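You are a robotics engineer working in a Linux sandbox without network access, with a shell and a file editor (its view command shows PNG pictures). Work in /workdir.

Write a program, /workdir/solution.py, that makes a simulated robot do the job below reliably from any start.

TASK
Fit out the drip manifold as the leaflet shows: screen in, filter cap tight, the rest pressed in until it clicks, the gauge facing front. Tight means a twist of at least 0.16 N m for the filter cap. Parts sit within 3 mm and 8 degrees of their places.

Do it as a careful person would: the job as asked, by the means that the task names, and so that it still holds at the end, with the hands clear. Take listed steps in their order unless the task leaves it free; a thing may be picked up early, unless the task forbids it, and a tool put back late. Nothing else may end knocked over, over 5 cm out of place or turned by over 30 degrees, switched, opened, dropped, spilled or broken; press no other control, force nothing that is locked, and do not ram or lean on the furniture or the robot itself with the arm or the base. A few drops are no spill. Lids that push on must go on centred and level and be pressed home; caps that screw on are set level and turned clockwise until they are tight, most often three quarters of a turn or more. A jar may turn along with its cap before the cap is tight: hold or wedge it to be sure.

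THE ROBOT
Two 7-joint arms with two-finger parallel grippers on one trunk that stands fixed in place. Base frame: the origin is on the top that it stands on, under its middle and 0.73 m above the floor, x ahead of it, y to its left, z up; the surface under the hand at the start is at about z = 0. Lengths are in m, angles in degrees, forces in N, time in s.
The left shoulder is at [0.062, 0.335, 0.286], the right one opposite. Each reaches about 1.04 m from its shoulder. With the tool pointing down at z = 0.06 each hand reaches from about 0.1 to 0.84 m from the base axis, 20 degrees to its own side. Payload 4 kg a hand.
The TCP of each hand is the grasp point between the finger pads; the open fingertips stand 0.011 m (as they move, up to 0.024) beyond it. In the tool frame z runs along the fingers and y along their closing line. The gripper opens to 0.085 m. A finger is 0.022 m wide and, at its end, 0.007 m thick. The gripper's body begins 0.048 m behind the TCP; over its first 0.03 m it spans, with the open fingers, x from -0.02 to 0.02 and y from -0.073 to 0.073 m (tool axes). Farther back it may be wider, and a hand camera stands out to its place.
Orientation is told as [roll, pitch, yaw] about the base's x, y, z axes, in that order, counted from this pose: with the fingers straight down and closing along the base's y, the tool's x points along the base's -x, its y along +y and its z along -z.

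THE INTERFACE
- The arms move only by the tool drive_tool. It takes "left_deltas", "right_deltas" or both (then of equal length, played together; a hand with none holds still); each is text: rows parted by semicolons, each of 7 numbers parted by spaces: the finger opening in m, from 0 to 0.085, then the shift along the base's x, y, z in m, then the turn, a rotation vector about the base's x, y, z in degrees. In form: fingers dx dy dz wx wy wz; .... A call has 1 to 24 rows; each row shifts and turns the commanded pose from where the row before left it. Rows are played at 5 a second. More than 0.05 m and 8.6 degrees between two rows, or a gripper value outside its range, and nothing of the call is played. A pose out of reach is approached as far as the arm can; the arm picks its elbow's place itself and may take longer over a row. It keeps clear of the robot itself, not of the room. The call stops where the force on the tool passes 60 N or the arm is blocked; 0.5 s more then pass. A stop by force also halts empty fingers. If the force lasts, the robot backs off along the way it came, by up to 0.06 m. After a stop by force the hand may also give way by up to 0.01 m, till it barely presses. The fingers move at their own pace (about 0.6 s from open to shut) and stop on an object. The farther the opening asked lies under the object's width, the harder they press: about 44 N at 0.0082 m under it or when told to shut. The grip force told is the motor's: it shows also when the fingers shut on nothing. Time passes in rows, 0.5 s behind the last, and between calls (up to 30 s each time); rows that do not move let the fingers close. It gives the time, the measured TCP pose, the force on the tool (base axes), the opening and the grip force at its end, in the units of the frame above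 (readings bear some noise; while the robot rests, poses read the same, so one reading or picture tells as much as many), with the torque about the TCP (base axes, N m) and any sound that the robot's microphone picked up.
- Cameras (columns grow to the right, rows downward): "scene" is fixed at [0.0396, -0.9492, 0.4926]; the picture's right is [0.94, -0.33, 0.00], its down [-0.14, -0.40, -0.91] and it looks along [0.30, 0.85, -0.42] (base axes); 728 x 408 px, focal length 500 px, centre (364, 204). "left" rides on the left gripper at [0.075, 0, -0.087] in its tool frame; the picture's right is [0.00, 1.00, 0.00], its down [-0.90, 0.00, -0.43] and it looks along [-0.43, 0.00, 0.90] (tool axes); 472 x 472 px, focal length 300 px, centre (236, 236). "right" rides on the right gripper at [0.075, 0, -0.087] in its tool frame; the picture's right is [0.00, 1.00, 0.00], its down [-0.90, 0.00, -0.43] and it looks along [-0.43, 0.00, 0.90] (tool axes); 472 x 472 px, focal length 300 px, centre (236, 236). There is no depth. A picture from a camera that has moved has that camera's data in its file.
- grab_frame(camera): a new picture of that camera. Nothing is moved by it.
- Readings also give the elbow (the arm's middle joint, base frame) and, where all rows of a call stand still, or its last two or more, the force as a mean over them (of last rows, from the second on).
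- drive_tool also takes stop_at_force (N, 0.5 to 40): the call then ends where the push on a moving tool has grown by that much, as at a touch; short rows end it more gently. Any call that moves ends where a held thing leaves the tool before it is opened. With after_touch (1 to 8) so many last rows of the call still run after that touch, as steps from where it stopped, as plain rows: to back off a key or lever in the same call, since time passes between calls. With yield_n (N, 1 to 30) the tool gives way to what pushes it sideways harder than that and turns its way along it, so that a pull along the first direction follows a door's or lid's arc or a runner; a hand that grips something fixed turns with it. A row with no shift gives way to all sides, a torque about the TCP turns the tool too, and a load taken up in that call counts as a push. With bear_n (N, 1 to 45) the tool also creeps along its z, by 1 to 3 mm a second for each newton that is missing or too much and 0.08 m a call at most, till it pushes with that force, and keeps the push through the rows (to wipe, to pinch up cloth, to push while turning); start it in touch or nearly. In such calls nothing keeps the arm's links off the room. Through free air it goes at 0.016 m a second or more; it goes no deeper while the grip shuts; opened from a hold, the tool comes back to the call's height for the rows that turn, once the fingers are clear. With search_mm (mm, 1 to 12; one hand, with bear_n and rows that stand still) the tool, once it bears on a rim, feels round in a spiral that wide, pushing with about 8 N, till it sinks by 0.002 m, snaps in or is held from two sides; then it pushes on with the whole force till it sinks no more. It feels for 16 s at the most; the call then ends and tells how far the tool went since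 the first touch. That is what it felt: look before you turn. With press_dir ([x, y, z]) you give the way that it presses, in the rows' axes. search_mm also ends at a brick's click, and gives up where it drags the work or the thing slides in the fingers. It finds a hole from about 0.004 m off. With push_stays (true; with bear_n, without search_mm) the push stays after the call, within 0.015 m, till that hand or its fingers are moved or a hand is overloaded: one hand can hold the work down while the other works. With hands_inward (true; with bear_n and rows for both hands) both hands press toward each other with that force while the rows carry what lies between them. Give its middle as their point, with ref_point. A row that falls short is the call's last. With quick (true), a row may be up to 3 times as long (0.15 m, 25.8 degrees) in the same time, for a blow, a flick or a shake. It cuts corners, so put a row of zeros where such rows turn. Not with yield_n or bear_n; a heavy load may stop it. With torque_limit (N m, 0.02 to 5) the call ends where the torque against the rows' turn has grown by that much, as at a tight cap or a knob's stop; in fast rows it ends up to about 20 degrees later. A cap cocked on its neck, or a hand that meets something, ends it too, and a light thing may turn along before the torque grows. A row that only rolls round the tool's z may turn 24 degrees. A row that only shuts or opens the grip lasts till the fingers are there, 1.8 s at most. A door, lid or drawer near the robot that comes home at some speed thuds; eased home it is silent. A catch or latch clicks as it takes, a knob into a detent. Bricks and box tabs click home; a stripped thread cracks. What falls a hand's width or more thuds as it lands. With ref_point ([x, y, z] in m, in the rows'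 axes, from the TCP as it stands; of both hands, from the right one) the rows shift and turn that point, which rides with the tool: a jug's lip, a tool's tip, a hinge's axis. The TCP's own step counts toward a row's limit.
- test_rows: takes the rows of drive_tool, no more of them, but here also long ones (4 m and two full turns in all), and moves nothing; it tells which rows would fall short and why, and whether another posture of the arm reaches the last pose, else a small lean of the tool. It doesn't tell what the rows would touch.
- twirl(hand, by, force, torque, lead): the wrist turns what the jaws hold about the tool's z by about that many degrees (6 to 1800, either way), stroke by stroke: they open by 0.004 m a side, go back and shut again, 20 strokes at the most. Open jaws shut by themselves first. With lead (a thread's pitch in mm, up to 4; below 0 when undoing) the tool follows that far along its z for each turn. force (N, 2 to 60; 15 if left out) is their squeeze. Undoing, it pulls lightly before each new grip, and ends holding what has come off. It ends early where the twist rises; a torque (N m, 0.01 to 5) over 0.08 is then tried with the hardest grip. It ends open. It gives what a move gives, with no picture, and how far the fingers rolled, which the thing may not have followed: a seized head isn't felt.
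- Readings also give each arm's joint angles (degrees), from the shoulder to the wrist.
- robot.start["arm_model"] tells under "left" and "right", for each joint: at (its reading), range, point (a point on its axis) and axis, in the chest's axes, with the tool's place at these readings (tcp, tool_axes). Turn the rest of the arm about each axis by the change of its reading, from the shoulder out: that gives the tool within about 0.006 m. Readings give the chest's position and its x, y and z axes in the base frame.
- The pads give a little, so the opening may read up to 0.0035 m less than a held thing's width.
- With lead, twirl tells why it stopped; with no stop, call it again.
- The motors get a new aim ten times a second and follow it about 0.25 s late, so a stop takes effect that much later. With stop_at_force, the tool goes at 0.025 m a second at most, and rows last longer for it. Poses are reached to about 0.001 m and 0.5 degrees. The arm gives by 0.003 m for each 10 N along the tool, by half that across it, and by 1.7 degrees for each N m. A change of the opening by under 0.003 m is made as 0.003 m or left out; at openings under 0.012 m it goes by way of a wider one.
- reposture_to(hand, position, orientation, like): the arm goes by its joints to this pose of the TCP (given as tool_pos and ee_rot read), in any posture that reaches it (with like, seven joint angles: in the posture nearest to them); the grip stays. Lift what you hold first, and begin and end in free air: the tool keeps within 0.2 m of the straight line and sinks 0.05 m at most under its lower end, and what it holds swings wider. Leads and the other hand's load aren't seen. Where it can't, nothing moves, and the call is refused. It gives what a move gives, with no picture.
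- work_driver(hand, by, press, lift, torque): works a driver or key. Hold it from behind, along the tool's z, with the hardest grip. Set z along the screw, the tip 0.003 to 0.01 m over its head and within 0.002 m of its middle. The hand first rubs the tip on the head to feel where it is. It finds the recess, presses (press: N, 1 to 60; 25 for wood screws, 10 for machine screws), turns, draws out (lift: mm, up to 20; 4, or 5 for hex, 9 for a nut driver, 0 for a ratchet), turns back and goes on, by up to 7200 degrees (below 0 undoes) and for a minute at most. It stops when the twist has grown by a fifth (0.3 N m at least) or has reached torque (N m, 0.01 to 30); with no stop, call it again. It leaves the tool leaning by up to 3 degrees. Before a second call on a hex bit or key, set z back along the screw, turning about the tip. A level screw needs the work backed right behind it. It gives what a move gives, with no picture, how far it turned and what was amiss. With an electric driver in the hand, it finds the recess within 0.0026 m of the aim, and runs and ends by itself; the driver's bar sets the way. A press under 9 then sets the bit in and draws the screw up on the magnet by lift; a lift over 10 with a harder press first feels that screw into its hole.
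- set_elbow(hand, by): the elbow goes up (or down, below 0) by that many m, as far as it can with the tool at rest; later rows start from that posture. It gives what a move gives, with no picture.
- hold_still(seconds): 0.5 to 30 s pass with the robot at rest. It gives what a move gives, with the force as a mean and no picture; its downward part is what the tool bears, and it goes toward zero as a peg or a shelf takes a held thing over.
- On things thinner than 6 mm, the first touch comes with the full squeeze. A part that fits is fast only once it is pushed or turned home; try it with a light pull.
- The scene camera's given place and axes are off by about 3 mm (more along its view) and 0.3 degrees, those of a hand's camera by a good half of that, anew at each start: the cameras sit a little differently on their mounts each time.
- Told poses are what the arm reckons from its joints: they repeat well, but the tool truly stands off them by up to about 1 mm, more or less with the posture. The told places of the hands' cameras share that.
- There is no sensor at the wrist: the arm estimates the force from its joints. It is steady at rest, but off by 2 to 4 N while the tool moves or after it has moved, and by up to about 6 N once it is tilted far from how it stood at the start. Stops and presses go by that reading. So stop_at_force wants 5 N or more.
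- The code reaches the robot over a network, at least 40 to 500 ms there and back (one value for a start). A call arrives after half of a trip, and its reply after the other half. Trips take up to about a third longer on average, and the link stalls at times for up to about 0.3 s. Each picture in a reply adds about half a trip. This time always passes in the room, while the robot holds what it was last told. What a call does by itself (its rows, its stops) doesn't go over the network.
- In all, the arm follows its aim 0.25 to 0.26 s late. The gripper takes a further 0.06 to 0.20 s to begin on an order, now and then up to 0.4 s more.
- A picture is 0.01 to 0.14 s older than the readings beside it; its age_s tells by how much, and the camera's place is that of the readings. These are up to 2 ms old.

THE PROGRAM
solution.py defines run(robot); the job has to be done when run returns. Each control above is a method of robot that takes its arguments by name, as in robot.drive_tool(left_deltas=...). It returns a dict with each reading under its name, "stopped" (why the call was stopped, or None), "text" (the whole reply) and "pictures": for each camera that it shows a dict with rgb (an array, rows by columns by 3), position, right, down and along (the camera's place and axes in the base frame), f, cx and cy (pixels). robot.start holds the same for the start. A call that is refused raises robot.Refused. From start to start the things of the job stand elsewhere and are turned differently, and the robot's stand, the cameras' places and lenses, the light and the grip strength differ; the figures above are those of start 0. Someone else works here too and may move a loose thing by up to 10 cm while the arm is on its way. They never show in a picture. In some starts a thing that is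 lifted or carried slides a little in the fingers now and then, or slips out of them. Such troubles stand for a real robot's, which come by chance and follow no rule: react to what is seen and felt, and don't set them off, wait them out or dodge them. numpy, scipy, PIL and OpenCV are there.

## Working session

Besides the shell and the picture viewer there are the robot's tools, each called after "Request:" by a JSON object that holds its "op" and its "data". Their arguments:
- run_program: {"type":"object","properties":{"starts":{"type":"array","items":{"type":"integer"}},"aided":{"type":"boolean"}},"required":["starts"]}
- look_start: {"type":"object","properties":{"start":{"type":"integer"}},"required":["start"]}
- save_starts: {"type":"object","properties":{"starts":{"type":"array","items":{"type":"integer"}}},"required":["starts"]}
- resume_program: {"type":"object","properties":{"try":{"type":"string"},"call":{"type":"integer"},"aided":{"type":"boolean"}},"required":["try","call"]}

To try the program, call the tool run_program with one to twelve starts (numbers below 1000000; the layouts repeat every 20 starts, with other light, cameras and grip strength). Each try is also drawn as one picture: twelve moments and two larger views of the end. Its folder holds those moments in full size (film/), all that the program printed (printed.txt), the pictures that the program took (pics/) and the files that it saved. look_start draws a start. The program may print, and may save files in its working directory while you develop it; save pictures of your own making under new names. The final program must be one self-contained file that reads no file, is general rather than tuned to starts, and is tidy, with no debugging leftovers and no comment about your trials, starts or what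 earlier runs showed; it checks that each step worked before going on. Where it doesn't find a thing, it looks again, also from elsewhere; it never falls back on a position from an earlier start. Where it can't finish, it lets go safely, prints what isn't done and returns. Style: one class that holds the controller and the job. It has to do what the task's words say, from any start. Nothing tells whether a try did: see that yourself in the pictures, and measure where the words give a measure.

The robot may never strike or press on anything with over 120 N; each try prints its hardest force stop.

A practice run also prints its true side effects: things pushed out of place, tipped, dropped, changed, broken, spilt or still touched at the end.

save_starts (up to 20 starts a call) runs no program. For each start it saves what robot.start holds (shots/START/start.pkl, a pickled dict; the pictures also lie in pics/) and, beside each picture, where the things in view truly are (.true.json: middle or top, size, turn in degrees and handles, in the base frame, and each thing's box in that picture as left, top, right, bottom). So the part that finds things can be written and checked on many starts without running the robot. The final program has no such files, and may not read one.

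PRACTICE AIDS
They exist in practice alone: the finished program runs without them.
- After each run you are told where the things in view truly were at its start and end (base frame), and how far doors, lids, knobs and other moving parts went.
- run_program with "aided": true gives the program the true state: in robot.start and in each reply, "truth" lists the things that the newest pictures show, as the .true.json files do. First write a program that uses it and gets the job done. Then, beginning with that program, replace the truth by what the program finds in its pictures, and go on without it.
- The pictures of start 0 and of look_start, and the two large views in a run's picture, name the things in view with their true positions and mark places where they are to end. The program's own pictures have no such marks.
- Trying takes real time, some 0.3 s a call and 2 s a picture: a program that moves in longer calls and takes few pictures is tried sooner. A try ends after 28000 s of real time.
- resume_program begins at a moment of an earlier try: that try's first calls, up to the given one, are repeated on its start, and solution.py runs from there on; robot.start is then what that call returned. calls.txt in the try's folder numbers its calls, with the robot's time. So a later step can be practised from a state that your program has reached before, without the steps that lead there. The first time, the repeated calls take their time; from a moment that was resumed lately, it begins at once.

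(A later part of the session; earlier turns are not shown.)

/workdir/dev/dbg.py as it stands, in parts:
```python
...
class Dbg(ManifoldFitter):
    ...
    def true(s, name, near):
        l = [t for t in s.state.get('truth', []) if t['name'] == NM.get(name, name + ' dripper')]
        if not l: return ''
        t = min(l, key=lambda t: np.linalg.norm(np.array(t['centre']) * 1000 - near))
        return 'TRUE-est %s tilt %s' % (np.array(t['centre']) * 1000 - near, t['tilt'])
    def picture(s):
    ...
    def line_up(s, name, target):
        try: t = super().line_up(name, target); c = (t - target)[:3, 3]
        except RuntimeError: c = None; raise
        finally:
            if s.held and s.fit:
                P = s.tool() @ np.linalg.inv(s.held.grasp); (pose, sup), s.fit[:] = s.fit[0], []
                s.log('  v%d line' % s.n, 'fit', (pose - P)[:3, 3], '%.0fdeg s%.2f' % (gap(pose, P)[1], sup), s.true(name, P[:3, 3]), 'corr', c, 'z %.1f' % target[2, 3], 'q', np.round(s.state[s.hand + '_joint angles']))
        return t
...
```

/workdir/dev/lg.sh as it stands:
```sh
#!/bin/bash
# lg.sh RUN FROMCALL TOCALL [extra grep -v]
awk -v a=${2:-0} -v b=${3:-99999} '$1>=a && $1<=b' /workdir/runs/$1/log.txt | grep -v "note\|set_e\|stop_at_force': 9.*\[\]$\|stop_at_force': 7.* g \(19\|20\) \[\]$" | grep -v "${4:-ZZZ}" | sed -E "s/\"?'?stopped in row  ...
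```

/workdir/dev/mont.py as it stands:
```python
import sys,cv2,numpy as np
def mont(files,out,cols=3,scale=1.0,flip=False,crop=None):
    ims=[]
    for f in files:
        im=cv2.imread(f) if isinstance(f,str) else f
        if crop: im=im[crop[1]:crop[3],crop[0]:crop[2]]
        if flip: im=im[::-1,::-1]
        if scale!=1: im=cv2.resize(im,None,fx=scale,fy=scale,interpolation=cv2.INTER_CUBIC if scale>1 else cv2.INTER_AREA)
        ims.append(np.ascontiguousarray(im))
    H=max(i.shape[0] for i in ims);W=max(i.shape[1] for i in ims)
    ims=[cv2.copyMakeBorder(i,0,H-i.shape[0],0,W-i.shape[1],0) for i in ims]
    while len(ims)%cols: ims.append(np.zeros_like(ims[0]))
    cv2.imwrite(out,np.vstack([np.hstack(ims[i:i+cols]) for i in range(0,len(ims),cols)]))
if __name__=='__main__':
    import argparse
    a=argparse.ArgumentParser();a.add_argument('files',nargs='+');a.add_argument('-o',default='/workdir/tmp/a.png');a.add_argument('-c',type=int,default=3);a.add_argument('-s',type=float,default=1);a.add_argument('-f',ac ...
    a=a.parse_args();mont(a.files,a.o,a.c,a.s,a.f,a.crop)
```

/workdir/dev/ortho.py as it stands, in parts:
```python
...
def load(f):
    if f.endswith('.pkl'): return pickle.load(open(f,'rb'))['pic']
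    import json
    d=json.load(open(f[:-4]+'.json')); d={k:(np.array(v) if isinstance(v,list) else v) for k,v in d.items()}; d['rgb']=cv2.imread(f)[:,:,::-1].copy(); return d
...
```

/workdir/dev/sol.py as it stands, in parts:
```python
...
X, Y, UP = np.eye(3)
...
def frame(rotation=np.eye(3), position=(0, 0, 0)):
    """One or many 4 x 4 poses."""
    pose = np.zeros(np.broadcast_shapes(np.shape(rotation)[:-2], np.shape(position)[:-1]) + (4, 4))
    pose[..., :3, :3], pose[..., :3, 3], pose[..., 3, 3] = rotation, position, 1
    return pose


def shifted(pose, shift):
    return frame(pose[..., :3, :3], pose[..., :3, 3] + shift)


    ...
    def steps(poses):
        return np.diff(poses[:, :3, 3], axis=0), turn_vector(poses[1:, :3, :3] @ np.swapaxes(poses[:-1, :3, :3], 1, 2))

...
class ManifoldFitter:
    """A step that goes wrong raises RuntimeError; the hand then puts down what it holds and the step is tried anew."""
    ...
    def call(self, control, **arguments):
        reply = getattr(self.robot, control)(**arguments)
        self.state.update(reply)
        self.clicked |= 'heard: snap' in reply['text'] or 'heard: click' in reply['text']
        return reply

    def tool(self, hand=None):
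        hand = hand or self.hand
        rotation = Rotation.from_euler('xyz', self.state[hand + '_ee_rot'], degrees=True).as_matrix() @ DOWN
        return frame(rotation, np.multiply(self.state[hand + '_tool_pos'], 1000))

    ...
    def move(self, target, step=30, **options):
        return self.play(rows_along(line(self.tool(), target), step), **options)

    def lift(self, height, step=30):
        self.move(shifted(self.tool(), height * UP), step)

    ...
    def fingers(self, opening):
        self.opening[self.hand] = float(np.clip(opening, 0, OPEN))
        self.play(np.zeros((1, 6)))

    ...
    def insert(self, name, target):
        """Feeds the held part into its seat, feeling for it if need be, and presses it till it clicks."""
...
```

```bash
cd /workdir; for r in 017_start3 017_start2 017_start12; do echo == $r; grep -E "STEP|plan|picked|SETBACK|ELBOW|thud|search|stands|failed" runs/$r/log.txt | sed -E "s/ +/ /g; s/\[ /[/g; s/ q \[.*//; s/'//g; s/TRUE-est/T/; s/RuntimeError: //" | uniq -f2 | awk '/STEP (yellow|blue|green|stopper)/{p=1} p||/SETBACK|ELBOW|thud|failed/' | cut -c1-170; done
```

```text
== 017_start3
 151 438 STEP yellow (62, 35)
 157 452 plan yellow [302.6 -399.5 18.6] axis [7. 7. 0.] t0.82 e0.69 T [-0.6 -1.5 -0.6] tilt 90 | right cost 7.6 w 27 skew lean 45 45 [457.2 -397.6 36.6] 0.7s
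 164 468 v38 picked w 23.1 g 50
 176 498 plan yellow [453.9 -410. 18.6] axis [-5. 9. 0.] t0.77 e0.96 T [0.1 1. -0.6] tilt 90 | left cost 1.2 w 19 lean 38 51 seats 0.3s
 183 512 v41 picked w 18.7 g 50
 191 529 STEP blue (100, 35)
 196 541 plan blue [313.3 -295.6 18.5] axis [-10. -3. 0.] t0.79 e0.78 T [-0.3 -0.4 -0.5] tilt 90 | left cost 3.5 w 19 lean 0 0 [373. -230.2 35.2] 0.8s
 202 556 v45 picked w 18.7 g 30
 210 570 plan blue [374. -228.5 18.5] axis [5. 9. 0.] t0.68 e0.89 T [0. 0.5 -0.5] tilt 90 | left cost 1.2 w 19 lean 38 51 seats 0.3s
 216 583 v48 picked w 18.7 g 50
 224 601 STEP green (138, 35)
 238 631 plan green [538.9 -285. 18.5] axis [10. 2. 0.] t0.79 e0.90 T [0.1 -0. -0.5] tilt 91 | left cost 5.8 w 22 skew lean 38 38 [476.8 -279.6 37.7] 0.8s
 244 647 v55 picked w 18.7 g 50
 255 676 plan green [475.1 -288.3 18.5] axis [-3. -10. -0.] t0.85 e0.95 T [-0.1 -0.7 -0.5] tilt 90 | right cost 1.4 w 19 lean 45 45 seats 0.3s
 262 692 v58 picked w 18.7 g 50
 271 713 STEP stopper (176, 35)
 276 724 plan stopper [290.7 -221.5 17.1] axis [-5. -8. 0.] t0.88 e0.98 T [-0.7 0.5 -0.1] tilt 90 | right cost 2.6 w 16 lean 15 15 [414.5 -232.6 37. ] 1.4s
 283 739 v62 picked w 15.1 g 30
 291 753 plan stopper [414.3 -227.3 17.1] axis [-0. -10. -0.] t0.91 e0.98 T [0.7 -0.7 -0.1] tilt 90 | right cost 1.3 w 16 lean 45 45 seats 0.3s
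 297 767 v65 picked w 15.6 g 50
 306 788 STEP blue (62, -35)
 315 805 plan blue [376.1 -44.3 18.6] axis [7. 7. 0.] t0.85 e0.85 T [0.9 -0.7 -0.6] tilt 90 | right cost 6.9 w 34 skew lean 45 45 [397.1 -117.1 36.2] 0.9s
 321 822 SETBACK the blue was not gripped as planned
 326 831 plan blue [383.5 -64.8 18.6] axis [-6. 8. 0.] t0.81 e0.79 T [0.5 -0.2 0.4] tilt 90 | right cost 2.8 w 19 lean 0 0 [394.5 -110.6 35.2] 1.0s
 332 847 v74 picked w 19.2 g 34
 341 863 plan blue [387. -107.7 18.5] axis [0. -10. 0.] t0.85 e0.85 T [-0. -0.3 -0.5] tilt 90 | right cost 1.8 w 19 lean 45 45 seats 0.3s
 347 878 v77 picked w 18.7 g 48
 356 898 STEP green (100, -35)
 380 948 SETBACK no loose green is seen
 740 1699 STEP stopper (138, -35)
 746 1711 plan stopper [381.2 -325.3 17.1] axis [-1. 10. -0.] t0.95 e0.77 T [-1.2 -0.7 -0.1] tilt 90 | right cost 3.1 w 25 lean 0 0 [460.5 -327.6 35.1] 0.8s
 752 1728 v221 picked w 24.7 g 30
 761 1743 plan stopper [453.5 -327.6 17.1] axis [-0. 10. 0.] t0.85 e0.94 T [-0.5 -0.4 -0.1] tilt 90 | right cost 1.5 w 16 lean 45 45 seats 0.3s
 768 1758 v224 picked w 15.6 g 50
 776 1775 STEP yellow (176, -35)
 783 1797 plan yellow [286.2 -298.1 18.5] axis [-8. -6. 0.] t0.80 e0.95 T [-0.2 0.1 -0.5] tilt 90 | left cost 5.4 w 22 skew lean 0 0 [373.1 -233.4 36. ] 0.7s
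 789 1812 v228 picked w 19.2 g 50
 797 1828 plan yellow [375.5 -224.7 18.5] axis [3. 9. 0.] t0.60 e0.98 T [-0.5 -0.3 -0.5] tilt 90 | left cost 1.3 w 19 lean 45 45 seats 0.3s
 804 1840 v231 picked w 18.7 g 50
 812 1859 SETBACK NoneType: None
== 017_start2
 107 336 SETBACK the handle is no longer where it was
 161 452 STEP yellow (62, 35)
 167 470 plan yellow [210.1 -43.7 18.5] axis [-9. -5. -0.] t0.88 e0.95 T [0.9 -0.3 -0.5] tilt 91 | left cost 2.5 w 19 lean 0 0 [473.9 -129. 35.2] 0.9s
 174 486 v42 picked w 18.8 g 19
 184 509 plan yellow [476. -127.4 18.5] axis [5. 9. 0.] t0.82 e0.95 T [-1. 0.4 -0.5] tilt 90 | left cost 1.2 w 19 lean 38 52 seats 0.4s
 190 524 v45 picked w 18.8 g 37
 199 544 STEP blue (100, 35)
 207 556 plan blue [250.1 -133.6 18.5] axis [3. 10. 0.] t0.87 e0.79 T [-1.1 -0.4 0.5] tilt 90 | left cost 5.4 w 34 skew lean 0 0 [469.6 -124.8 35.2] 0.8s
 213 569 v51 picked w 33.6 g 37
 221 584 plan blue [492.7 -134.4 18.4] axis [5. 9. 0.] t0.83 e0.76 T [-0.7 0.4 0.6] tilt 90 | left cost 2.8 w 19 lean 45 45 seats 0.3s
 227 599 v54 picked w 19.2 g 37
 236 619 STEP green (138, 35)
 242 632 plan green [186.8 -58.3 9.4] axis [8. -7. 0.] t0.87 e0.87 T [0.2 0.3 0.6] tilt 90 | left cost 4.0 w 19 lean 15 15 [476.1 92.5 37.2] 0.9s
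 248 644 v58 picked w 19.2 g 19
 259 669 plan green [482.3 97.9 18.4] axis [5. -9. -0.] t0.73 e0.98 T [-0.3 0.1 -0.4] tilt 90 | right cost 1.2 w 19 lean 38 52 seats 0.3s
 266 683 v61 picked w 18.8 g 37
 267 686 travel failed the green slipped out of the fingers to [375. -116.7 104.6] gap [155.5 104.5]
 267 686 SETBACK the green slipped out of the fingers
 277 702 plan green [381.4 -205.9 18.5] axis [-10. -1. 0.] t0.82 e0.92 T [-0.4 -0.1 -0.5] tilt 90 | right cost 6.6 w 22 skew lean 0 0 [474. -0.6 36. ] 0.9s
 283 718 v66 picked w 18.8 g 37
 291 733 plan green [476.9 -8.7 18.4] axis [3. -10. -0.] t0.75 e0.97 T [0.1 -0.3 -0.4] tilt 90 | right cost 1.4 w 19 lean 38 52 seats 0.4s
 297 746 v69 picked w 18.8 g 37
 306 766 STEP stopper (176, 35)
 310 774 plan stopper [442.5 -255.6 17. ] axis [-10. -1. -0.] t0.92 e0.96 T [-0.5 -0.4 -0. ] tilt 90 | right cost 3.0 w 16 lean 0 0 [471.7 -159.9 34.9] 1.5s
 316 787 v73 picked w 15.2 g 19
 324 802 plan stopper [475.7 -166.2 17. ] axis [-5. 9. 0.] t0.94 e0.97 T [-0.7 0.2 -0. ] tilt 90 | right cost 1.8 w 16 lean 38 52 seats 0.3s
 330 815 v76 picked w 15.6 g 36
 338 832 STEP blue (62, -35)
 343 845 plan blue [301.1 -258.3 18.5] axis [-7. -7. 0.] t0.89 e0.81 T [0.9 -0.7 -0.5] tilt 90 | left cost inf w 19 lean 0 90 seats 0.3s
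 343 845 SETBACK the blue cannot be grasped where it is
 349 855 plan blue [301.1 -258.3 18.5] axis [-7. -7. 0.] t0.88 e0.75 T [0.9 -0.7 -0.5] tilt 90 | left cost inf w 19 lean 0 90 seats 0.3s
 349 855 SETBACK the blue cannot be grasped where it is
 354 864 plan blue [301. -258.2 18.5] axis [-7. -7. 0.] t0.88 e0.79 T [1. -0.8 -0.5] tilt 90 | left cost inf w 19 lean 0 90 seats 0.3s
 354 864 SETBACK the blue cannot be grasped where it is
 360 873 plan blue [301. -258.3 18.5] axis [-7. -7. 0.] t0.88 e0.84 T [1. -0.7 -0.5] tilt 90 | left cost inf w 19 lean 0 90 seats 0.3s
 360 873 SETBACK the blue cannot be grasped where it is
 365 882 plan blue [301. -258.3 18.4] axis [-7. -7. 0.] t0.89 e0.80 T [1. -0.7 -0.4] tilt 90 | left cost inf w 19 lean 0 90 seats 0.3s
 365 882 SETBACK the blue cannot be grasped where it is
 370 889 plan blue [300.9 -258.2 18.5] axis [-7. -7. 0.] t0.86 e0.73 T [1.1 -0.8 -0.5] tilt 90 | left cost inf w 19 lean 0 90 seats 0.3s
 370 889 SETBACK the blue cannot be grasped where it is
 375 898 plan blue [300.8 -258.2 18.5] axis [-7. -7. 0.] t0.87 e0.80 T [1.2 -0.8 -0.5] tilt 90 | left cost inf w 19 lean 0 90 seats 0.3s
 375 898 SETBACK the blue cannot be grasped where it is
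 380 906 plan blue [300.8 -258.2 18.5] axis [-7. -7. 0.] t0.89 e0.79 T [1.2 -0.8 -0.5] tilt 90 | left cost inf w 19 lean 0 90 seats 0.3s
 380 906 SETBACK the blue cannot be grasped where it is
 385 914 plan blue [300.7 -258.3 18.4] axis [-7. -7. 0.] t0.86 e0.76 T [1.3 -0.7 -0.4] tilt 90 | left cost inf w 19 lean 0 90 seats 0.3s
 385 914 SETBACK the blue cannot be grasped where it is
 390 922 plan blue [300.9 -258.4 18.4] axis [-7. -7. 0.] t0.86 e0.82 T [1.1 -0.6 -0.4] tilt 90 | left cost inf w 19 lean 0 90 seats 0.3s
 390 922 SETBACK the blue cannot be grasped where it is
 396 932 plan blue [300.8 -258.3 18.4] axis [-7. -7. 0.] t0.85 e0.81 T [1.2 -0.7 -0.4] tilt 90 | left cost inf w 19 lean 0 90 seats 0.3s
 396 932 SETBACK the blue cannot be grasped where it is
 401 940 plan blue [300.9 -258.4 18.5] axis [-7. -7. 0.] t0.87 e0.82 T [1.1 -0.6 -0.5] tilt 90 | left cost inf w 19 lean 0 90 seats 0.3s
 401 940 SETBACK the blue cannot be grasped where it is
 406 949 plan blue [301. -258.4 18.5] axis [-7. -7. 0.] t0.89 e0.82 T [1. -0.6 -0.5] tilt 90 | left cost inf w 19 lean 0 90 seats 0.3s
 406 949 SETBACK the blue cannot be grasped where it is
 411 958 plan blue [301. -258.3 18.5] axis [-7. -7. 0.] t0.88 e0.80 T [1. -0.7 -0.5] tilt 90 | left cost inf w 19 lean 0 90 seats 0.3s
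 411 958 SETBACK the blue cannot be grasped where it is
 412 961 STEP green (100, -35)
 419 980 plan green [448.3 -46.5 18.5] axis [8. -7. -0.] t0.82 e0.93 T [-0.3 -0.5 0.5] tilt 90 | right cost 2.6 w 19 lean 38 52 seats 0.3s
 426 996 v108 picked w 18.8 g 37
 434 1014 STEP stopper (138, -35)
 439 1029 plan stopper [314. -290.5 17. ] axis [-9. 3. -0.] t0.97 e0.90 T [1. 0.5 0. ] tilt 90 | left cost 3.3 w 16 lean 0 0 [454.4 -208.1 34.9] 1.0s
 445 1042 v112 picked w 15.2 g 17
 453 1057 plan stopper [454.6 -205.9 17. ] axis [5. 9. 0.] t0.91 e0.99 T [0.4 0.9 0. ] tilt 90 | left cost 1.4 w 16 lean 52 38 seats 0.3s
 459 1071 v115 picked w 15.6 g 35
 468 1091 STEP yellow (176, -35)
 474 1105 plan yellow [385.4 -339.5 18.5] axis [-9. 5. 0.] t0.86 e0.95 T [-0.4 0.5 -0.5] tilt 90 | right cost 5.5 w 22 skew lean 0 0 [456.9 -300.6 36. ] 0.9s
 480 1118 v119 picked w 21.2 g 37
 489 1135 plan yellow [456.2 -306.9 18.5] axis [-5. -9. 0.] t0.74 e0.98 T [-0.2 -0.1 -0.5] tilt 90 | right cost 2.4 w 19 lean 38 52 seats 0.3s
 496 1148 v122 picked w 18.8 g 37
 504 1166 SETBACK NoneType: None
== 017_start12
 158 407 STEP yellow (62, 35)
 164 419 plan yellow [327.1 -226.5 18.6] axis [8. 6. 0.] t0.74 e0.93 T [-0.1 -0.5 -0.6] tilt 90 | left cost 5.3 w 22 skew lean 0 0 [462.2 -177.5 36. ] 0.8s
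 170 430 v39 picked w 21.1 g 41
 179 446 plan yellow [458.1 -179. 18.6] axis [-9. -4. 0.] t0.74 e0.96 T [-1.1 -0. -0.6] tilt 90 | left cost 1.2 w 19 lean 38 51 seats 0.3s
 185 457 v42 picked w 18.9 g 41
 193 473 STEP blue (100, 35)
 197 479 plan blue [436.7 -66.1 18.6] axis [0. 10. 0.] t0.86 e0.82 T [-0.7 0.1 -0.6] tilt 90 | left cost 3.3 w 19 lean 0 0 [459.3 -139. 35.2] 0.9s
 203 490 v46 picked w 18.3 g 32
 212 503 plan blue [457.6 -139.4 18.6] axis [-10. 0. -0.] t0.77 e0.84 T [-0.6 -0.6 -0.6] tilt 90 | left cost 1.2 w 19 lean 38 52 seats 0.3s
 218 513 v49 picked w 18.9 g 41
 226 528 STEP green (138, 35)
 231 535 plan green [212.3 -128.8 18.5] axis [-10. 2. -0.] t0.79 e0.96 T [-0.3 -0.2 -0.5] tilt 91 | left cost 2.6 w 19 lean 0 0 [453.7 -140.5 35.2] 1.1s
 237 545 v53 picked w 18.9 g 31
 246 559 plan green [456.9 -139.1 18.5] axis [-9. -5. -0.] t0.74 e0.96 T [-0.9 -0.9 -0.5] tilt 90 | left cost 1.3 w 19 lean 45 45 seats 0.4s
 253 571 v56 picked w 18.9 g 42
 261 586 STEP stopper (176, 35)
 270 603 plan stopper [465.8 -268.9 17.1] axis [10. -0. 0.] t0.88 e0.99 T [-0.8 -0.1 -0.1] tilt 90 | left cost 3.0 w 25 lean 15 15 [454.1 -277.7 37.1] 1.6s
 276 615 v62 picked w 24.8 g 39
 284 627 plan stopper [456.5 -278.9 17.1] axis [5. 9. -0.] t0.93 e0.99 T [-0.5 -0.1 -0.1] tilt 90 | left cost 1.4 w 16 lean 38 52 seats 0.3s
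 290 638 v65 picked w 15.5 g 41
 295 663 drive l {bear_n: 10, search_mm: 4} p [500.5 17.8 86.6] F [-8.0, 2.2, 3.7] w 15.5 g 41 [the left tool went since the first touch: [0.0, 0.0009, 0.0001]]
 298 669 STEP blue (62, -35)
 302 675 plan blue [178. -328.9 9.6] axis [10. -3. 0.] t0.76 e0.83 T [0. -0.1 0.4] tilt 90 | left cost 5.1 w 34 lean 45 45 [446.5 -179. 36.1] 0.8s
 309 688 v69 picked w 34.1 g 36
 319 712 plan blue [436.9 -175.3 18.5] axis [-0. 10. 0.] t0.82 e0.78 T [-0.9 -0.7 0.5] tilt 90 | left cost 1.2 w 19 lean 38 53 seats 0.3s
 326 725 v72 picked w 19.2 g 41
 334 740 STEP green (100, -35)
 338 747 plan green [382.4 -244.3 18.6] axis [-7. -8. 0.] t0.81 e0.79 T [-0.4 -0.7 -0.6] tilt 90 | left cost 6.2 w 31 skew lean 0 0 [461.5 -162. 35.4] 0.7s
 344 757 v76 picked w 26.7 g 41
 352 768 plan green [456.2 -160.5 18.5] axis [-9. -4. -0.] t0.84 e0.97 T [-1.2 -0.5 -0.5] tilt 90 | left cost 1.2 w 19 lean 45 44 seats 0.3s
 358 779 v79 picked w 18.9 g 41
 366 794 STEP stopper (138, -35)
 370 799 plan stopper [309.2 -186.7 17.1] axis [-8. -6. 0.] t0.95 e0.78 T [-1.2 -0.3 -0.1] tilt 90 | left cost 5.6 w 20 skew lean 0 0 [452.5 -219.2 35.3] 1.0s
 376 810 v83 picked w 19.5 g 41
 384 826 plan stopper [457. -219.2 17.1] axis [5. 8. 0.] t0.88 e0.99 T [-1. 0.2 -0.1] tilt 90 | left cost 1.2 w 16 lean 45 45 seats 0.3s
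 391 836 v86 picked w 15.5 g 41
 400 855 STEP yellow (176, -35)
 404 862 plan yellow [329.9 -281. 18.6] axis [6. 8. 0.] t0.81 e0.89 T [-0.9 0. -0.6] tilt 90 | left cost 6.2 w 31 skew lean 0 0 [450.3 -199. 35.4] 0.8s
 410 872 v90 picked w 23.2 g 41
 418 883 plan yellow [451.2 -198.5 18.6] axis [8. 5. 0.] t0.78 e0.97 T [-0.2 -0.5 -0.6] tilt 90 | left cost 2.7 w 19 lean 38 52 seats 0.3s
 424 895 v93 picked w 18.9 g 41
 432 909 SETBACK NoneType: None
```

```bash
cd /workdir; grep -n "note" runs/017_start3/log.txt | sed -E "s/ +/ /g; s/\[ /[/g" | cut -c1-220 | head -40; python3 - <<'E'
import sys; sys.path.insert(0,'dev')
from dv import *
seen={}
for n in range(1,232):
    try: d=pickle.load(open(f'runs/017_start3/v{n:03d}.pkl','rb'))
    except: continue
    g=[tuple(np.round(np.array(t['centre'])*1000).astype(int).tolist())+(t['tilt'],) for t in d['truth'] or [] if t['name']=='green dripper']
    if g!=seen.get(0) and g: print(n,g); seen[0]=g
    if n>100: break
E
```

```text
2: 13 26 v5 note cap[285 280 25] gau[395 190 45] blu[248 -175 19] sto[292 -222 17] sto[383 -326 17] yel[307 -406 19] gre[214 -217 19] scr[415 317 24]
3: 23 50 v9 note cap[284 281 25] scr[407 279 40] gau[395 191 45] han[200 339 8]
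6: 27 58 v11 note cap[284 280 25] scr[407 277 40] gau[395 189 45]
16: 47 108 v16 note cap[285 281 25] gau[395 190 45] han[200 340 8]
23: 63 140 v19 note cap[394 293 25] gau[395 190 45]
33: 82 278 v23 note han[206 329 16] gre[114 189 9]
38: 96 307 v26 note gau[395 190 45] han[295 272 16]
44: 116 362 v29 note gau[395 190 45] han[296 271 19] gre[149 343 9]
53: 135 400 v33 note gau[394 190 45]
64: 157 452 v37 note yel[303 -399 19] sto[381 -325 17] blu[313 -293 19]
71: 176 498 v40 note yel[454 -410 19] sto[380 -327 17]
81: 196 541 v44 note yel[286 -298 19] blu[313 -296 19] sto[381 -327 17] sto[290 -220 17]
86: 210 570 v47 note yel[286 -299 19] sto[290 -221 17] blu[374 -228 18] sto[380 -327 17] sto[538 -287 13]
95: 228 607 v51 note
97: 232 617 v52 note gre[541 -280 10] sto[380 -325 17]
98: 238 631 v54 note gre[539 -285 19] sto[380 -327 17]
103: 255 676 v57 note gre[475 -288 19] sto[379 -326 17]
114: 276 724 v61 note sto[291 -222 17] yel[286 -300 19] sto[382 -328 17]
119: 291 753 v64 note sto[414 -227 17] sto[379 -327 17] sto[284 -296 17]
128: 308 792 v67 note sto[380 -326 17] yel[285 -298 19]
130: 311 798 v68 note sto[380 -327 17] blu[376 -44 19] sto[288 -301 17] sto[172 -58 32]
131: 315 805 v70 note blu[376 -44 19]
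135: 326 831 v73 note blu[384 -65 19]
140: 341 863 v76 note blu[387 -108 19]
150: 359 905 v79 note yel[285 -299 19] sto[380 -327 17]
151: 361 909 v80 note sto[380 -324 22] yel[287 -300 19]
152: 363 912 v81 note
153: 365 916 v82 note yel[287 -300 19] sto[380 -322 22]
154: 367 921 v83 note sto[379 -325 17]
155: 369 924 v84 note
157: 372 930 v85 note yel[284 -299 19] sto[379 -327 17]
158: 374 933 v86 note
159: 378 945 v87 note sto[364 3 27]
160: 380 948 v88 note
163: 386 962 v89 note sto[380 -325 17]
164: 388 965 v90 note sto[380 -326 17] yel[285 -298 19] sto[166 -64 27] sto[359 -11 27]
165: 390 968 v91 note sto[287 -299 21]
166: 392 973 v92 note sto[381 -326 17] yel[286 -298 19] sto[260 -57 27]
167: 394 977 v93 note sto[380 -325 17]
168: 396 980 v94 note
1 [(214, -217, 19, 90), (486, -313, 19, 90)]
13 [(16, -153, 10, 90), (487, -293, 19, 90)]
14 [(22, -127, 10, 90), (494, -292, 19, 90)]
15 [(24, -117, 10, 90), (494, -292, 19, 90)]
16 [(25, -113, 10, 90), (494, -292, 19, 90)]
17 [(29, -98, 10, 90), (494, -292, 19, 90)]
18 [(38, -59, 10, 90), (505, -290, 19, 90)]
19 [(39, -55, 10, 90), (505, -290, 19, 90)]
20 [(42, -43, 10, 90), (505, -290, 19, 90)]
21 [(67, -19, 10, 90), (512, -289, 19, 90)]
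22 [(116, 189, 10, 90), (539, -285, 18, 91)]
23 [(117, 195, 10, 90), (539, -285, 18, 91)]
24 [(119, 205, 10, 90), (539, -285, 18, 91)]
25 [(128, 241, 10, 90), (539, -285, 18, 91)]
26 [(129, 247, 10, 90), (539, -285, 18, 91)]
27 [(137, 278, 10, 90), (539, -285, 18, 91)]
28 [(152, 344, 10, 90), (539, -285, 18, 91)]
29 [(153, 348, 10, 90), (539, -285, 18, 91)]
30 [(155, 356, 10, 90), (539, -285, 18, 91)]
31 [(160, 377, 10, 90), (539, -285, 18, 91)]
32 [(168, 410, 10, 90), (539, -285, 18, 91)]
33 [(169, 418, 10, 90), (539, -285, 18, 91)]
34 [(173, 432, 10, 90), (539, -285, 18, 91)]
35 [(180, 462, 10, 90), (539, -285, 18, 91)]
36 [(190, 508, 10, 90), (539, -285, 18, 91)]
37 [(191, 512, 10, 90), (539, -285, 18, 91)]
38 [(193, 524, 9, 91), (539, -285, 18, 91)]
56 [(193, 524, 9, 91), (475, -289, 18, 90)]
59 [(193, 524, 9, 91), (423, 96, 98, 1)]
60 [(193, 524, 9, 91), (424, 96, 74, 1)]
67 [(193, 524, 9, 91), (424, 97, 74, 1)]
```

View /workdir/runs/017_start3/film.png

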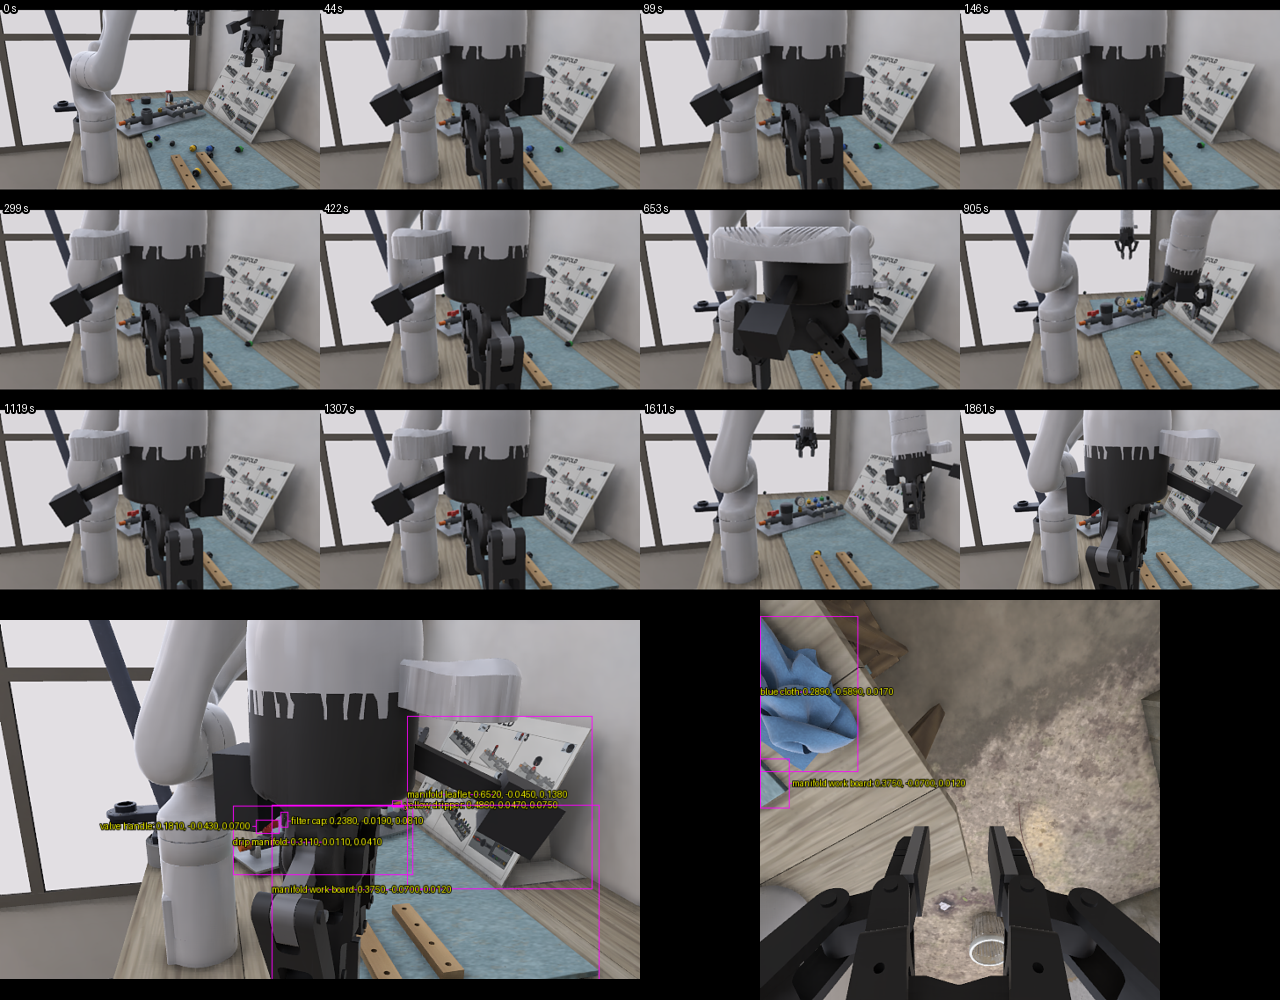

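```bash
cd /workdir; cat > tmp/traj.py <<'E'
import sys,glob,pickle,numpy as np
for run in sys.argv[1:]:
    fs=sorted(glob.glob(f'runs/{run}/v*.pkl')); T={}; b=None
    for f in fs[:130]:
        d=pickle.load(open(f,'rb')); n=int(f[-7:-4])
        if d['world']['board'] is not None: b=d['world']['board'][:2,3]
        L=[t for t in d['truth'] or [] if 'dripper' in t['name'] or 'stopper' in t['name']]
        cnt={}
        for t in L:
            k=cnt[t['name']]=cnt.get(t['name'],0)+1
            if sum(u['name']==t['name'] for u in L)<2: continue
            T.setdefault((t['name'],k),[]).append((n,np.array(t['centre'])*1000))
    print('==',run,'board',b.round())
    for key,tr in T.items():
        out=[];last=None
        for n,p in tr:
            if p[2]>34: break
            if last is None or np.linalg.norm(p-last)>25: out.append(f"{n}:({p[0]-b[0]:.0f},{p[1]-b[1]:.0f}{'T' if p[2]<14 else ''})"); last=p
        print(' ',key[0][:5],' '.join(out[:4]+(['..',out[-1]] if len(out)>4 else [])))
E
python3 tmp/traj.py 014_start16 015_start8 017_start12 017_start2 017_start3 017_start5
```

```text
== 014_start16 board [375.  81.]
  blue  1:(70,-313) 19:(77,-341) 23:(31,-425) 120:(80,-360)
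  green 1:(-144,-71) 19:(-158,-46) 75:(105,-124)
  black 1:(7,-410) 83:(81,-339)
  yello 1:(-67,-338) 62:(80,-240)
  yello 1:(-48,-393)
  blue  1:(-100,-397)
  green 1:(104,-245) 19:(124,-224) 23:(163,-222) 128:(101,-220)
  black 1:(-135,-410) 100:(80,-341)Traceback (most recent call last):
  File "/workdir/tmp/traj.py", line 13, in <module>
    print('==',run,'board',b.round())
                           ^^^^^^^
AttributeError: 'NoneType' object has no attribute 'round'
```

```bash
cd /workdir; python3 - <<'E'
import json,glob,numpy as np
for s in range(20):
    T={}
    for f in glob.glob(f'shots/{s}/pics/*.true.json'):
        d=json.load(open(f)); d=d if isinstance(d,list) else d.get('things',d)
        for t in d: T[(t['name'],tuple(t.get('centre',t.get('top',[0]*3))))]=t
    b=[np.array(k[1])*1000 for k in T if 'board' in k[0]][0]
    print(s,b[:2].round(),' '.join(f"{k[0][0] if 'stop' not in k[0] else 's'}({k[1][0]*1000-b[0]:.0f},{k[1][1]*1000-b[1]:.0f}{'T' if k[1][2]<.014 else 'U' if k[1][2]>.022 else ''})" for k in T if 'dripper' in k[0] or 'stopper' in k[0]))
E
```

```text
0 [375. -70.] b(-57,-321) g(-187,-179T) s(75,-238) y(-61,-258) y(29,-239) b(-136,-404) g(96,-287) s(-207,-126T)
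1 [375. -70.] b(-56,-295) g(-156,-72) s(110,-282) y(-100,-349U) y(23,-361) b(-180,-393T) g(56,-204) s(-100,-302U)
2 [375.  30.] b(-58,-246) g(-188,-88T) s(67,-288) y(-140,-82) y(30,-399) b(-161,-409) g(63,-248) s(-61,-322)
3 [375. -70.] b(22,-219) g(-161,-147) s(7,-256) y(-68,-336) y(-30,-205) b(-126,-104) g(111,-243) s(-83,-152)
4 [325.  30.] b(82,-283) g(-196,-174T) s(49,-328) y(-71,-345) y(58,-223) b(-199,-121T) g(39,-393) s(-159,-33)
5 [375. -70.] b(50,-378) g(-179,-117T) s(101,-272) y(-209,-181T) y(90,-328) b(-71,-295) g(50,-270) s(-72,-348)
6 [375. 130.] b(16,-261) g(-150,-34) s(39,-320) y(-196,-142T) y(47,-394) b(-147,-185) g(105,-278) s(-146,-132)
7 [375. -70.] b(29,-374) g(-199,-200T) s(39,-328) y(-163,-79) y(93,-209) b(-65,-392) g(69,-404) s(-163,-130)
8 [375. -20.] b(-55,-361) g(-197,-147T) s(82,-221) y(-100,-349U) y(44,-209) b(-100,-396U) g(39,-341) s(-144,-98)
9 [375.  30.] b(85,-347) g(-60,-407) s(10,-353) y(-209,-151T) y(45,-368) b(-71,-341) g(-33,-206) s(-193,-406T)
10 [325. 130.] b(-56,-334) g(-168,-190) s(71,-225) y(-100,-349U) y(67,-295) b(-64,-252) g(85,-369) s(-158,-45)
11 [325.  80.] b(45,-364) s(86,-322) y(-159,-409) y(-54,-222) b(-71,-388) g(-58,-339) s(-72,-261)
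12 [375.  80.] b(56,-290) g(-76,-228) s(90,-349) y(-67,-322) y(-62,-384) b(-197,-409T) g(11,-319) s(-67,-267)
13 [375.  80.] b(-54,-333) g(-198,-191T) s(27,-254) y(-100,-349U) y(-75,-279) b(-58,-395) g(56,-205) s(-100,-302U)
14 [375.  80.] b(72,-356) g(-70,-246) s(81,-208) y(-64,-372) y(80,-314) b(-149,-149) g(28,-289) s(-63,-298)
15 [325.  80.] b(13,-376) g(-163,-152) s(65,-219) y(-100,-349U) y(16,-275) b(-97,-223) g(89,-256) s(-67,-276)
16 [375.  80.] b(70,-312) g(-144,-70) s(7,-409) y(-67,-337) y(-48,-392) b(-100,-396U) g(104,-244) s(-135,-409)
17 [375. 130.] b(-58,-377) g(-100,-255U) s(29,-308) y(-166,-104) y(-58,-287) b(-100,-396U) g(77,-292) s(-178,-192T)
18 [375.  30.] b(84,-376) g(-81,-225) s(16,-225) y(-186,-171T) y(53,-307) b(-100,-396U) g(106,-236) s(-60,-373)
19 [375.  30.] b(76,-325) g(-150,-120) s(51,-251) y(-101,-301U) y(24,-383) b(-181,-434T) g(-46,-324) s(-76,-236)
```

```bash
cd /workdir; python3 tmp/traj.py 014_start8 016_start12 016_start2 016_start3 016_start5 017_start12 017_start2 017_start3 017_start5 2>&1 | cut -c1-150; ls runs/016_start3 | head -5
```

```text
== 014_start8 board [374. -20.]
  blue  1:(-54,-361) 91:(80,-321)
  green 1:(-196,-147T) 75:(93,17)
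  black 1:(83,-221)
  yello 1:(-99,-349)
  yello 1:(45,-209) 21:(32,-182)
  blue  1:(-99,-396)
  green 1:(40,-341) 21:(10,-345) 24:(26,-369) 25:(8,-387) .. 99:(77,-364)
  black 1:(-143,-98) 109:(80,-260)
Traceback (most recent call last):
  File "/workdir/tmp/traj.py", line 13, in <module>
    print('==',run,'board',b.round())
                           ^^^^^^^
AttributeError: 'NoneType' object has no attribute 'round'
calls.txt
film
film.png
log.txt
pics
```

```bash
cd /workdir; python3 tmp/traj.py 017_start12 017_start2 017_start3 017_start5 2>&1 | cut -c1-150; grep -E "^ *(2[0-9]|3[0-9]|4[0-9]) " runs/017_start3/calls.txt | cut -c1-140 | sed -n 1,24p
```

```text
== 017_start12 board [376.  81.]
  blue  1:(55,-291) 23:(59,-183) 33:(60,-147) 47:(81,-221)
  green 1:(-77,-229) 23:(-164,-210) 54:(80,-221)
  black 1:(89,-350)
  yello 1:(-68,-323) 40:(81,-260)
  yello 1:(-63,-385) 23:(-47,-363) 91:(75,-280)
  blue  1:(-198,-410T) 70:(60,-257)
  green 1:(10,-320) 77:(79,-242)
  black 1:(-68,-268) 84:(80,-300)
== 017_start2 board [375.  34.]
  blue  1:(-58,-250) 71:(-69,-288)
  green 1:(-188,-92T) 59:(107,64) 62:(59,-29) 67:(37,-48) .. 74:(59,-68)
  black 1:(67,-292) 74:(100,-200)
  yello 1:(-140,-86) 19:(-164,-78) 43:(100,-161)
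  yello 1:(30,-403) 19:(19,-376) 120:(81,-341)
  blue  1:(-161,-413) 19:(-137,-397) 23:(-129,-272) 32:(-147,-245) .. 52:(117,-168)
  green 1:(63,-252) 19:(39,-236) 23:(6,-240) 67:(102,-43)
  black 1:(-61,-326) 113:(80,-239)
== 017_start3 board [375. -68.]
  blue  1:(22,-221) 18:(-6,-209) 22:(-62,-228) 46:(-1,-160)
  green 1:(-161,-149) 13:(-359,-85T) 14:(-353,-59T) 17:(-346,-30T) .. 36:(-185,576T)
  black 1:(7,-258)
  yello 1:(-68,-338) 39:(79,-341)
  yello 1:(-30,-207) 18:(-61,-207) 22:(-89,-230)
  blue  1:(-126,-106) 18:(-125,-76) 22:(-15,5) 31:(2,24) .. 75:(12,-40)
  green 1:(111,-245) 18:(130,-222) 22:(164,-217) 56:(100,-221)
  black 1:(-83,-154) 63:(40,-160)
== 017_start5 board [376. -68.]
  blue  1:(49,-380) 18:(23,-399) 54:(79,-361)
  green 1:(-180,-119T) 61:(100,39)
  black 1:(100,-274)
  yello 1:(-210,-183T) 47:(100,-20)
  yello 1:(89,-330) 18:(99,-361) 22:(164,-405)
  blue  1:(-72,-297) 14:(-63,-273) 73:(178,-1T)
  green 1:(49,-272) 18:(35,-301) 22:(9,-314)
  black 1:(-73,-350)
20 46.1 s drive_tool
21 46.6 s grab_frame
22 49.5 s drive_tool
23 49.9 s grab_frame
24 55.5 s drive_tool
25 56.0 s grab_frame
26 58.0 s drive_tool
27 58.4 s grab_frame
28 63.0 s set_elbow
29 69.4 s drive_tool
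30 69.8 s grab_frame
31 71.2 s drive_tool
32 74.4 s drive_tool
33 76.4 s drive_tool
34 78.0 s drive_tool
35 84.0 s drive_tool
36 86.3 s drive_tool
37 86.8 s grab_frame
38 88.3 s drive_tool
39 91.8 s drive_tool
40 96.4 s drive_tool
41 98.7 s drive_tool
42 100.4 s drive_tool
43 100.8 s grab_frame
```

```bash
cd /workdir; dev/lg.sh 017_start3 0 66 | cut -c1-170; python3 - <<'E'
import pickle,numpy as np
for n in range(1,24):
    d=pickle.load(open(f'runs/017_start3/v{n:03d}.pkl','rb'))
    print(n,d['world']['hand'],d['tool'][:3,3].round(),[ (np.round(np.array(t['centre'])*1000).astype(int).tolist(),t['yaw'] if 'yaw' in t else t.get('turn')) for t in d['truth'] if t['name']=='green dripper'])
E
```

```text
 23 50 board [374.5 -67.6] man [311. 10.9 -1.3] [0.1 -0.6 22.9] {left: array([-1.2, 0.9, -0.5, -0. , -0.1, -0. ]), right: array([0.4, -0.2, -0.4, -0.1, 0. , 0. ])}
 23 50 STEP screen (-78, 0)
 27 58 plan screen [407.1 277.5 40. ] axis [0. 0. 10.] t0.95 e0.89 TRUE-est [-0.1 0.5 -0. ] tilt 0 | left cost 0.0 w 30 lean 0 1 seats 0.4s
 34 78 v12 picked w 29.6 g 29
 37 86 v13 line fit [-0. -0.3 -0. ] 1deg s0.79 TRUE-est [-0.3 -0.1 0.4] tilt 1 corr [-0.5 0.2 -0.2] z 100.4
 39 92 l {saf: 6} p [237.6 -20. 141.9] F [1.3, -0.3, -0.7] w 29.6 g 29 []
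 40 96 l {saf: 7} p [237.9 -19.9 100. ] F [0.3, -0.5, 1.8] w 29.6 g 30 []
 43 100 v14 stands True TRUE-est [-0.6 -0.3 -0.9] tilt 1
 43 100 STEP cap (-78, 0)
 47 108 plan cap [284.8 280.7 25.1] axis [-0. 0. 10.] t0.87 e0.97 TRUE-est [0.2 -0.7 -0.1] tilt 0 | left cost 1.5 w 52 lean 15 15 [394.9 291.1 42.6] 1.1s
 54 124 v17 picked w 50.4 g 24
 56 130 l {saf: 7} p [394.7 291. 43.5] F [0.1, -0.2, 2.0] w 50.4 g 24 []
 63 140 plan cap [394.3 292.8 25.1] axis [0. 0. 10.] t0.80 e0.87 TRUE-est [0.7 -0.8 -0.1] tilt 0 | left cost 0.0 w 52 lean 0 1 seats 0.3s
1 right [ 349. -542.  222.] [([214, -217, 19], -133.0), ([486, -313, 19], 163.0)]
2 right [350. -87. 251.] [([214, -217, 19], -133.0), ([486, -313, 19], 163.0)]
3 right [349.  80. 263.] [([214, -217, 19], -133.0), ([486, -313, 19], 163.0)]
4 right [403.  51. 182.] [([214, -217, 19], -133.0), ([486, -313, 19], 163.0)]
5 right [264.   6. 179.] [([214, -217, 19], -133.0), ([486, -313, 19], 163.0)]
6 left [345. 156. 203.] [([214, -217, 19], -133.0), ([486, -313, 19], 163.0)]
7 left [345.  41. 230.] [([214, -217, 19], -133.0), ([486, -313, 19], 163.0)]
8 left [403.  49. 181.] [([214, -217, 19], -133.0), ([486, -313, 19], 163.0)]
9 left [246. -17. 181.] [([214, -217, 19], -133.0), ([486, -313, 19], 163.0)]
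10 left [356. 299. 148.] [([214, -217, 19], -133.0), ([486, -313, 19], 163.0)]
11 left [462. 268. 148.] [([214, -217, 19], -133.0), ([486, -313, 19], 163.0)]
12 left [407. 277. 125.] [([214, -217, 19], -133.0), ([486, -313, 19], 163.0)]
13 left [239. -20. 160.] [([16, -153, 10], 167.0), ([487, -293, 19], 101.0)]
14 left [238. -19. 143.] [([22, -127, 10], 167.0), ([494, -292, 19], 101.0)]
15 left [259. 213. 124.] [([24, -117, 10], 167.0), ([494, -292, 19], 101.0)]
16 left [355. 269. 124.] [([25, -113, 10], 167.0), ([494, -292, 19], 101.0)]
17 left [286. 280.  84.] [([29, -98, 10], 167.0), ([494, -292, 19], 101.0)]
18 left [356. 249. 132.] [([38, -59, 10], 167.0), ([505, -290, 19], 101.0)]
19 left [451. 305. 131.] [([39, -55, 10], 167.0), ([505, -290, 19], 101.0)]
20 left [394. 292.  83.] [([42, -43, 10], 167.0), ([505, -290, 19], 101.0)]
21 left [238. -20. 116.] [([67, -19, 10], 167.0), ([512, -289, 19], 101.0)]
22 left [211. 252.  92.] [([116, 189, 10], 167.0), ([539, -285, 18], 101.0)]
23 left [287. 330.  91.] [([117, 195, 10], 167.0), ([539, -285, 18], 101.0)]
```

```bash
cd /workdir
cat > dev/exp_jump.py <<'E'


# ======== EXPERIMENT ========
np.set_printoptions(precision=0, suppress=True, linewidth=200)
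def run(robot):
    d = ManifoldFitter(robot)
    def snap():
        T = d.call('grab_frame', camera='scene')['truth']
        return T
    def P(T): return [(t['name'][0], np.array(t['centre']) * 1000) for t in T if 'dripper' in t['name'] or 'stopper' in t['name']]
    T0 = robot.start['truth']; b = [np.array(t['centre']) * 1000 for t in T0 if 'board' in t['name']][0] * (1, 1, 0)
    sc = [np.array(t['centre']) * 1000 for t in T0 if 'screen' in t['name']][0]
    f = open('log.txt', 'w')
    def rec(tag):
        print(tag, '%.1f' % d.state['t'], *['%s%s' % (n, (p - b).round().astype(int)) for n, p in P(snap())], file=f, flush=True)
    d.hand = 'left'; rec('start')
    d.fingers(0); d.call('hold_still', seconds=3); rec('shut')
    d.fingers(45)
    pick = frame(d.tool()[:3, :3], sc + (0, 0, 26 - 7 + 23.5))
    d.move(frame(pick[:3, :3], np.r_[sc[:2], 280])); d.move(shifted(pick, 30 * UP)); d.move(pick, 5); rec('down')
    d.fingers(24); rec('grip')
    for s in (.5, .5, 1, 3, 6): d.call('hold_still', seconds=s); rec('hold')
    d.fingers(45); d.lift(60)
E
python3 dev/build.py dev/exp_jump.py; cat dev/build.py | head -30
```

```text
import glob,sys
src=''.join(open(f).read() for f in sorted(glob.glob('/workdir/dev/src/*.py')))
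open('/workdir/dev/sol.py','w').write(src)
if len(sys.argv)>1:
    extra=''.join(open(f).read() for f in sys.argv[1:] if f!='final')
    open('/workdir/solution.py','w').write(src+extra)
```

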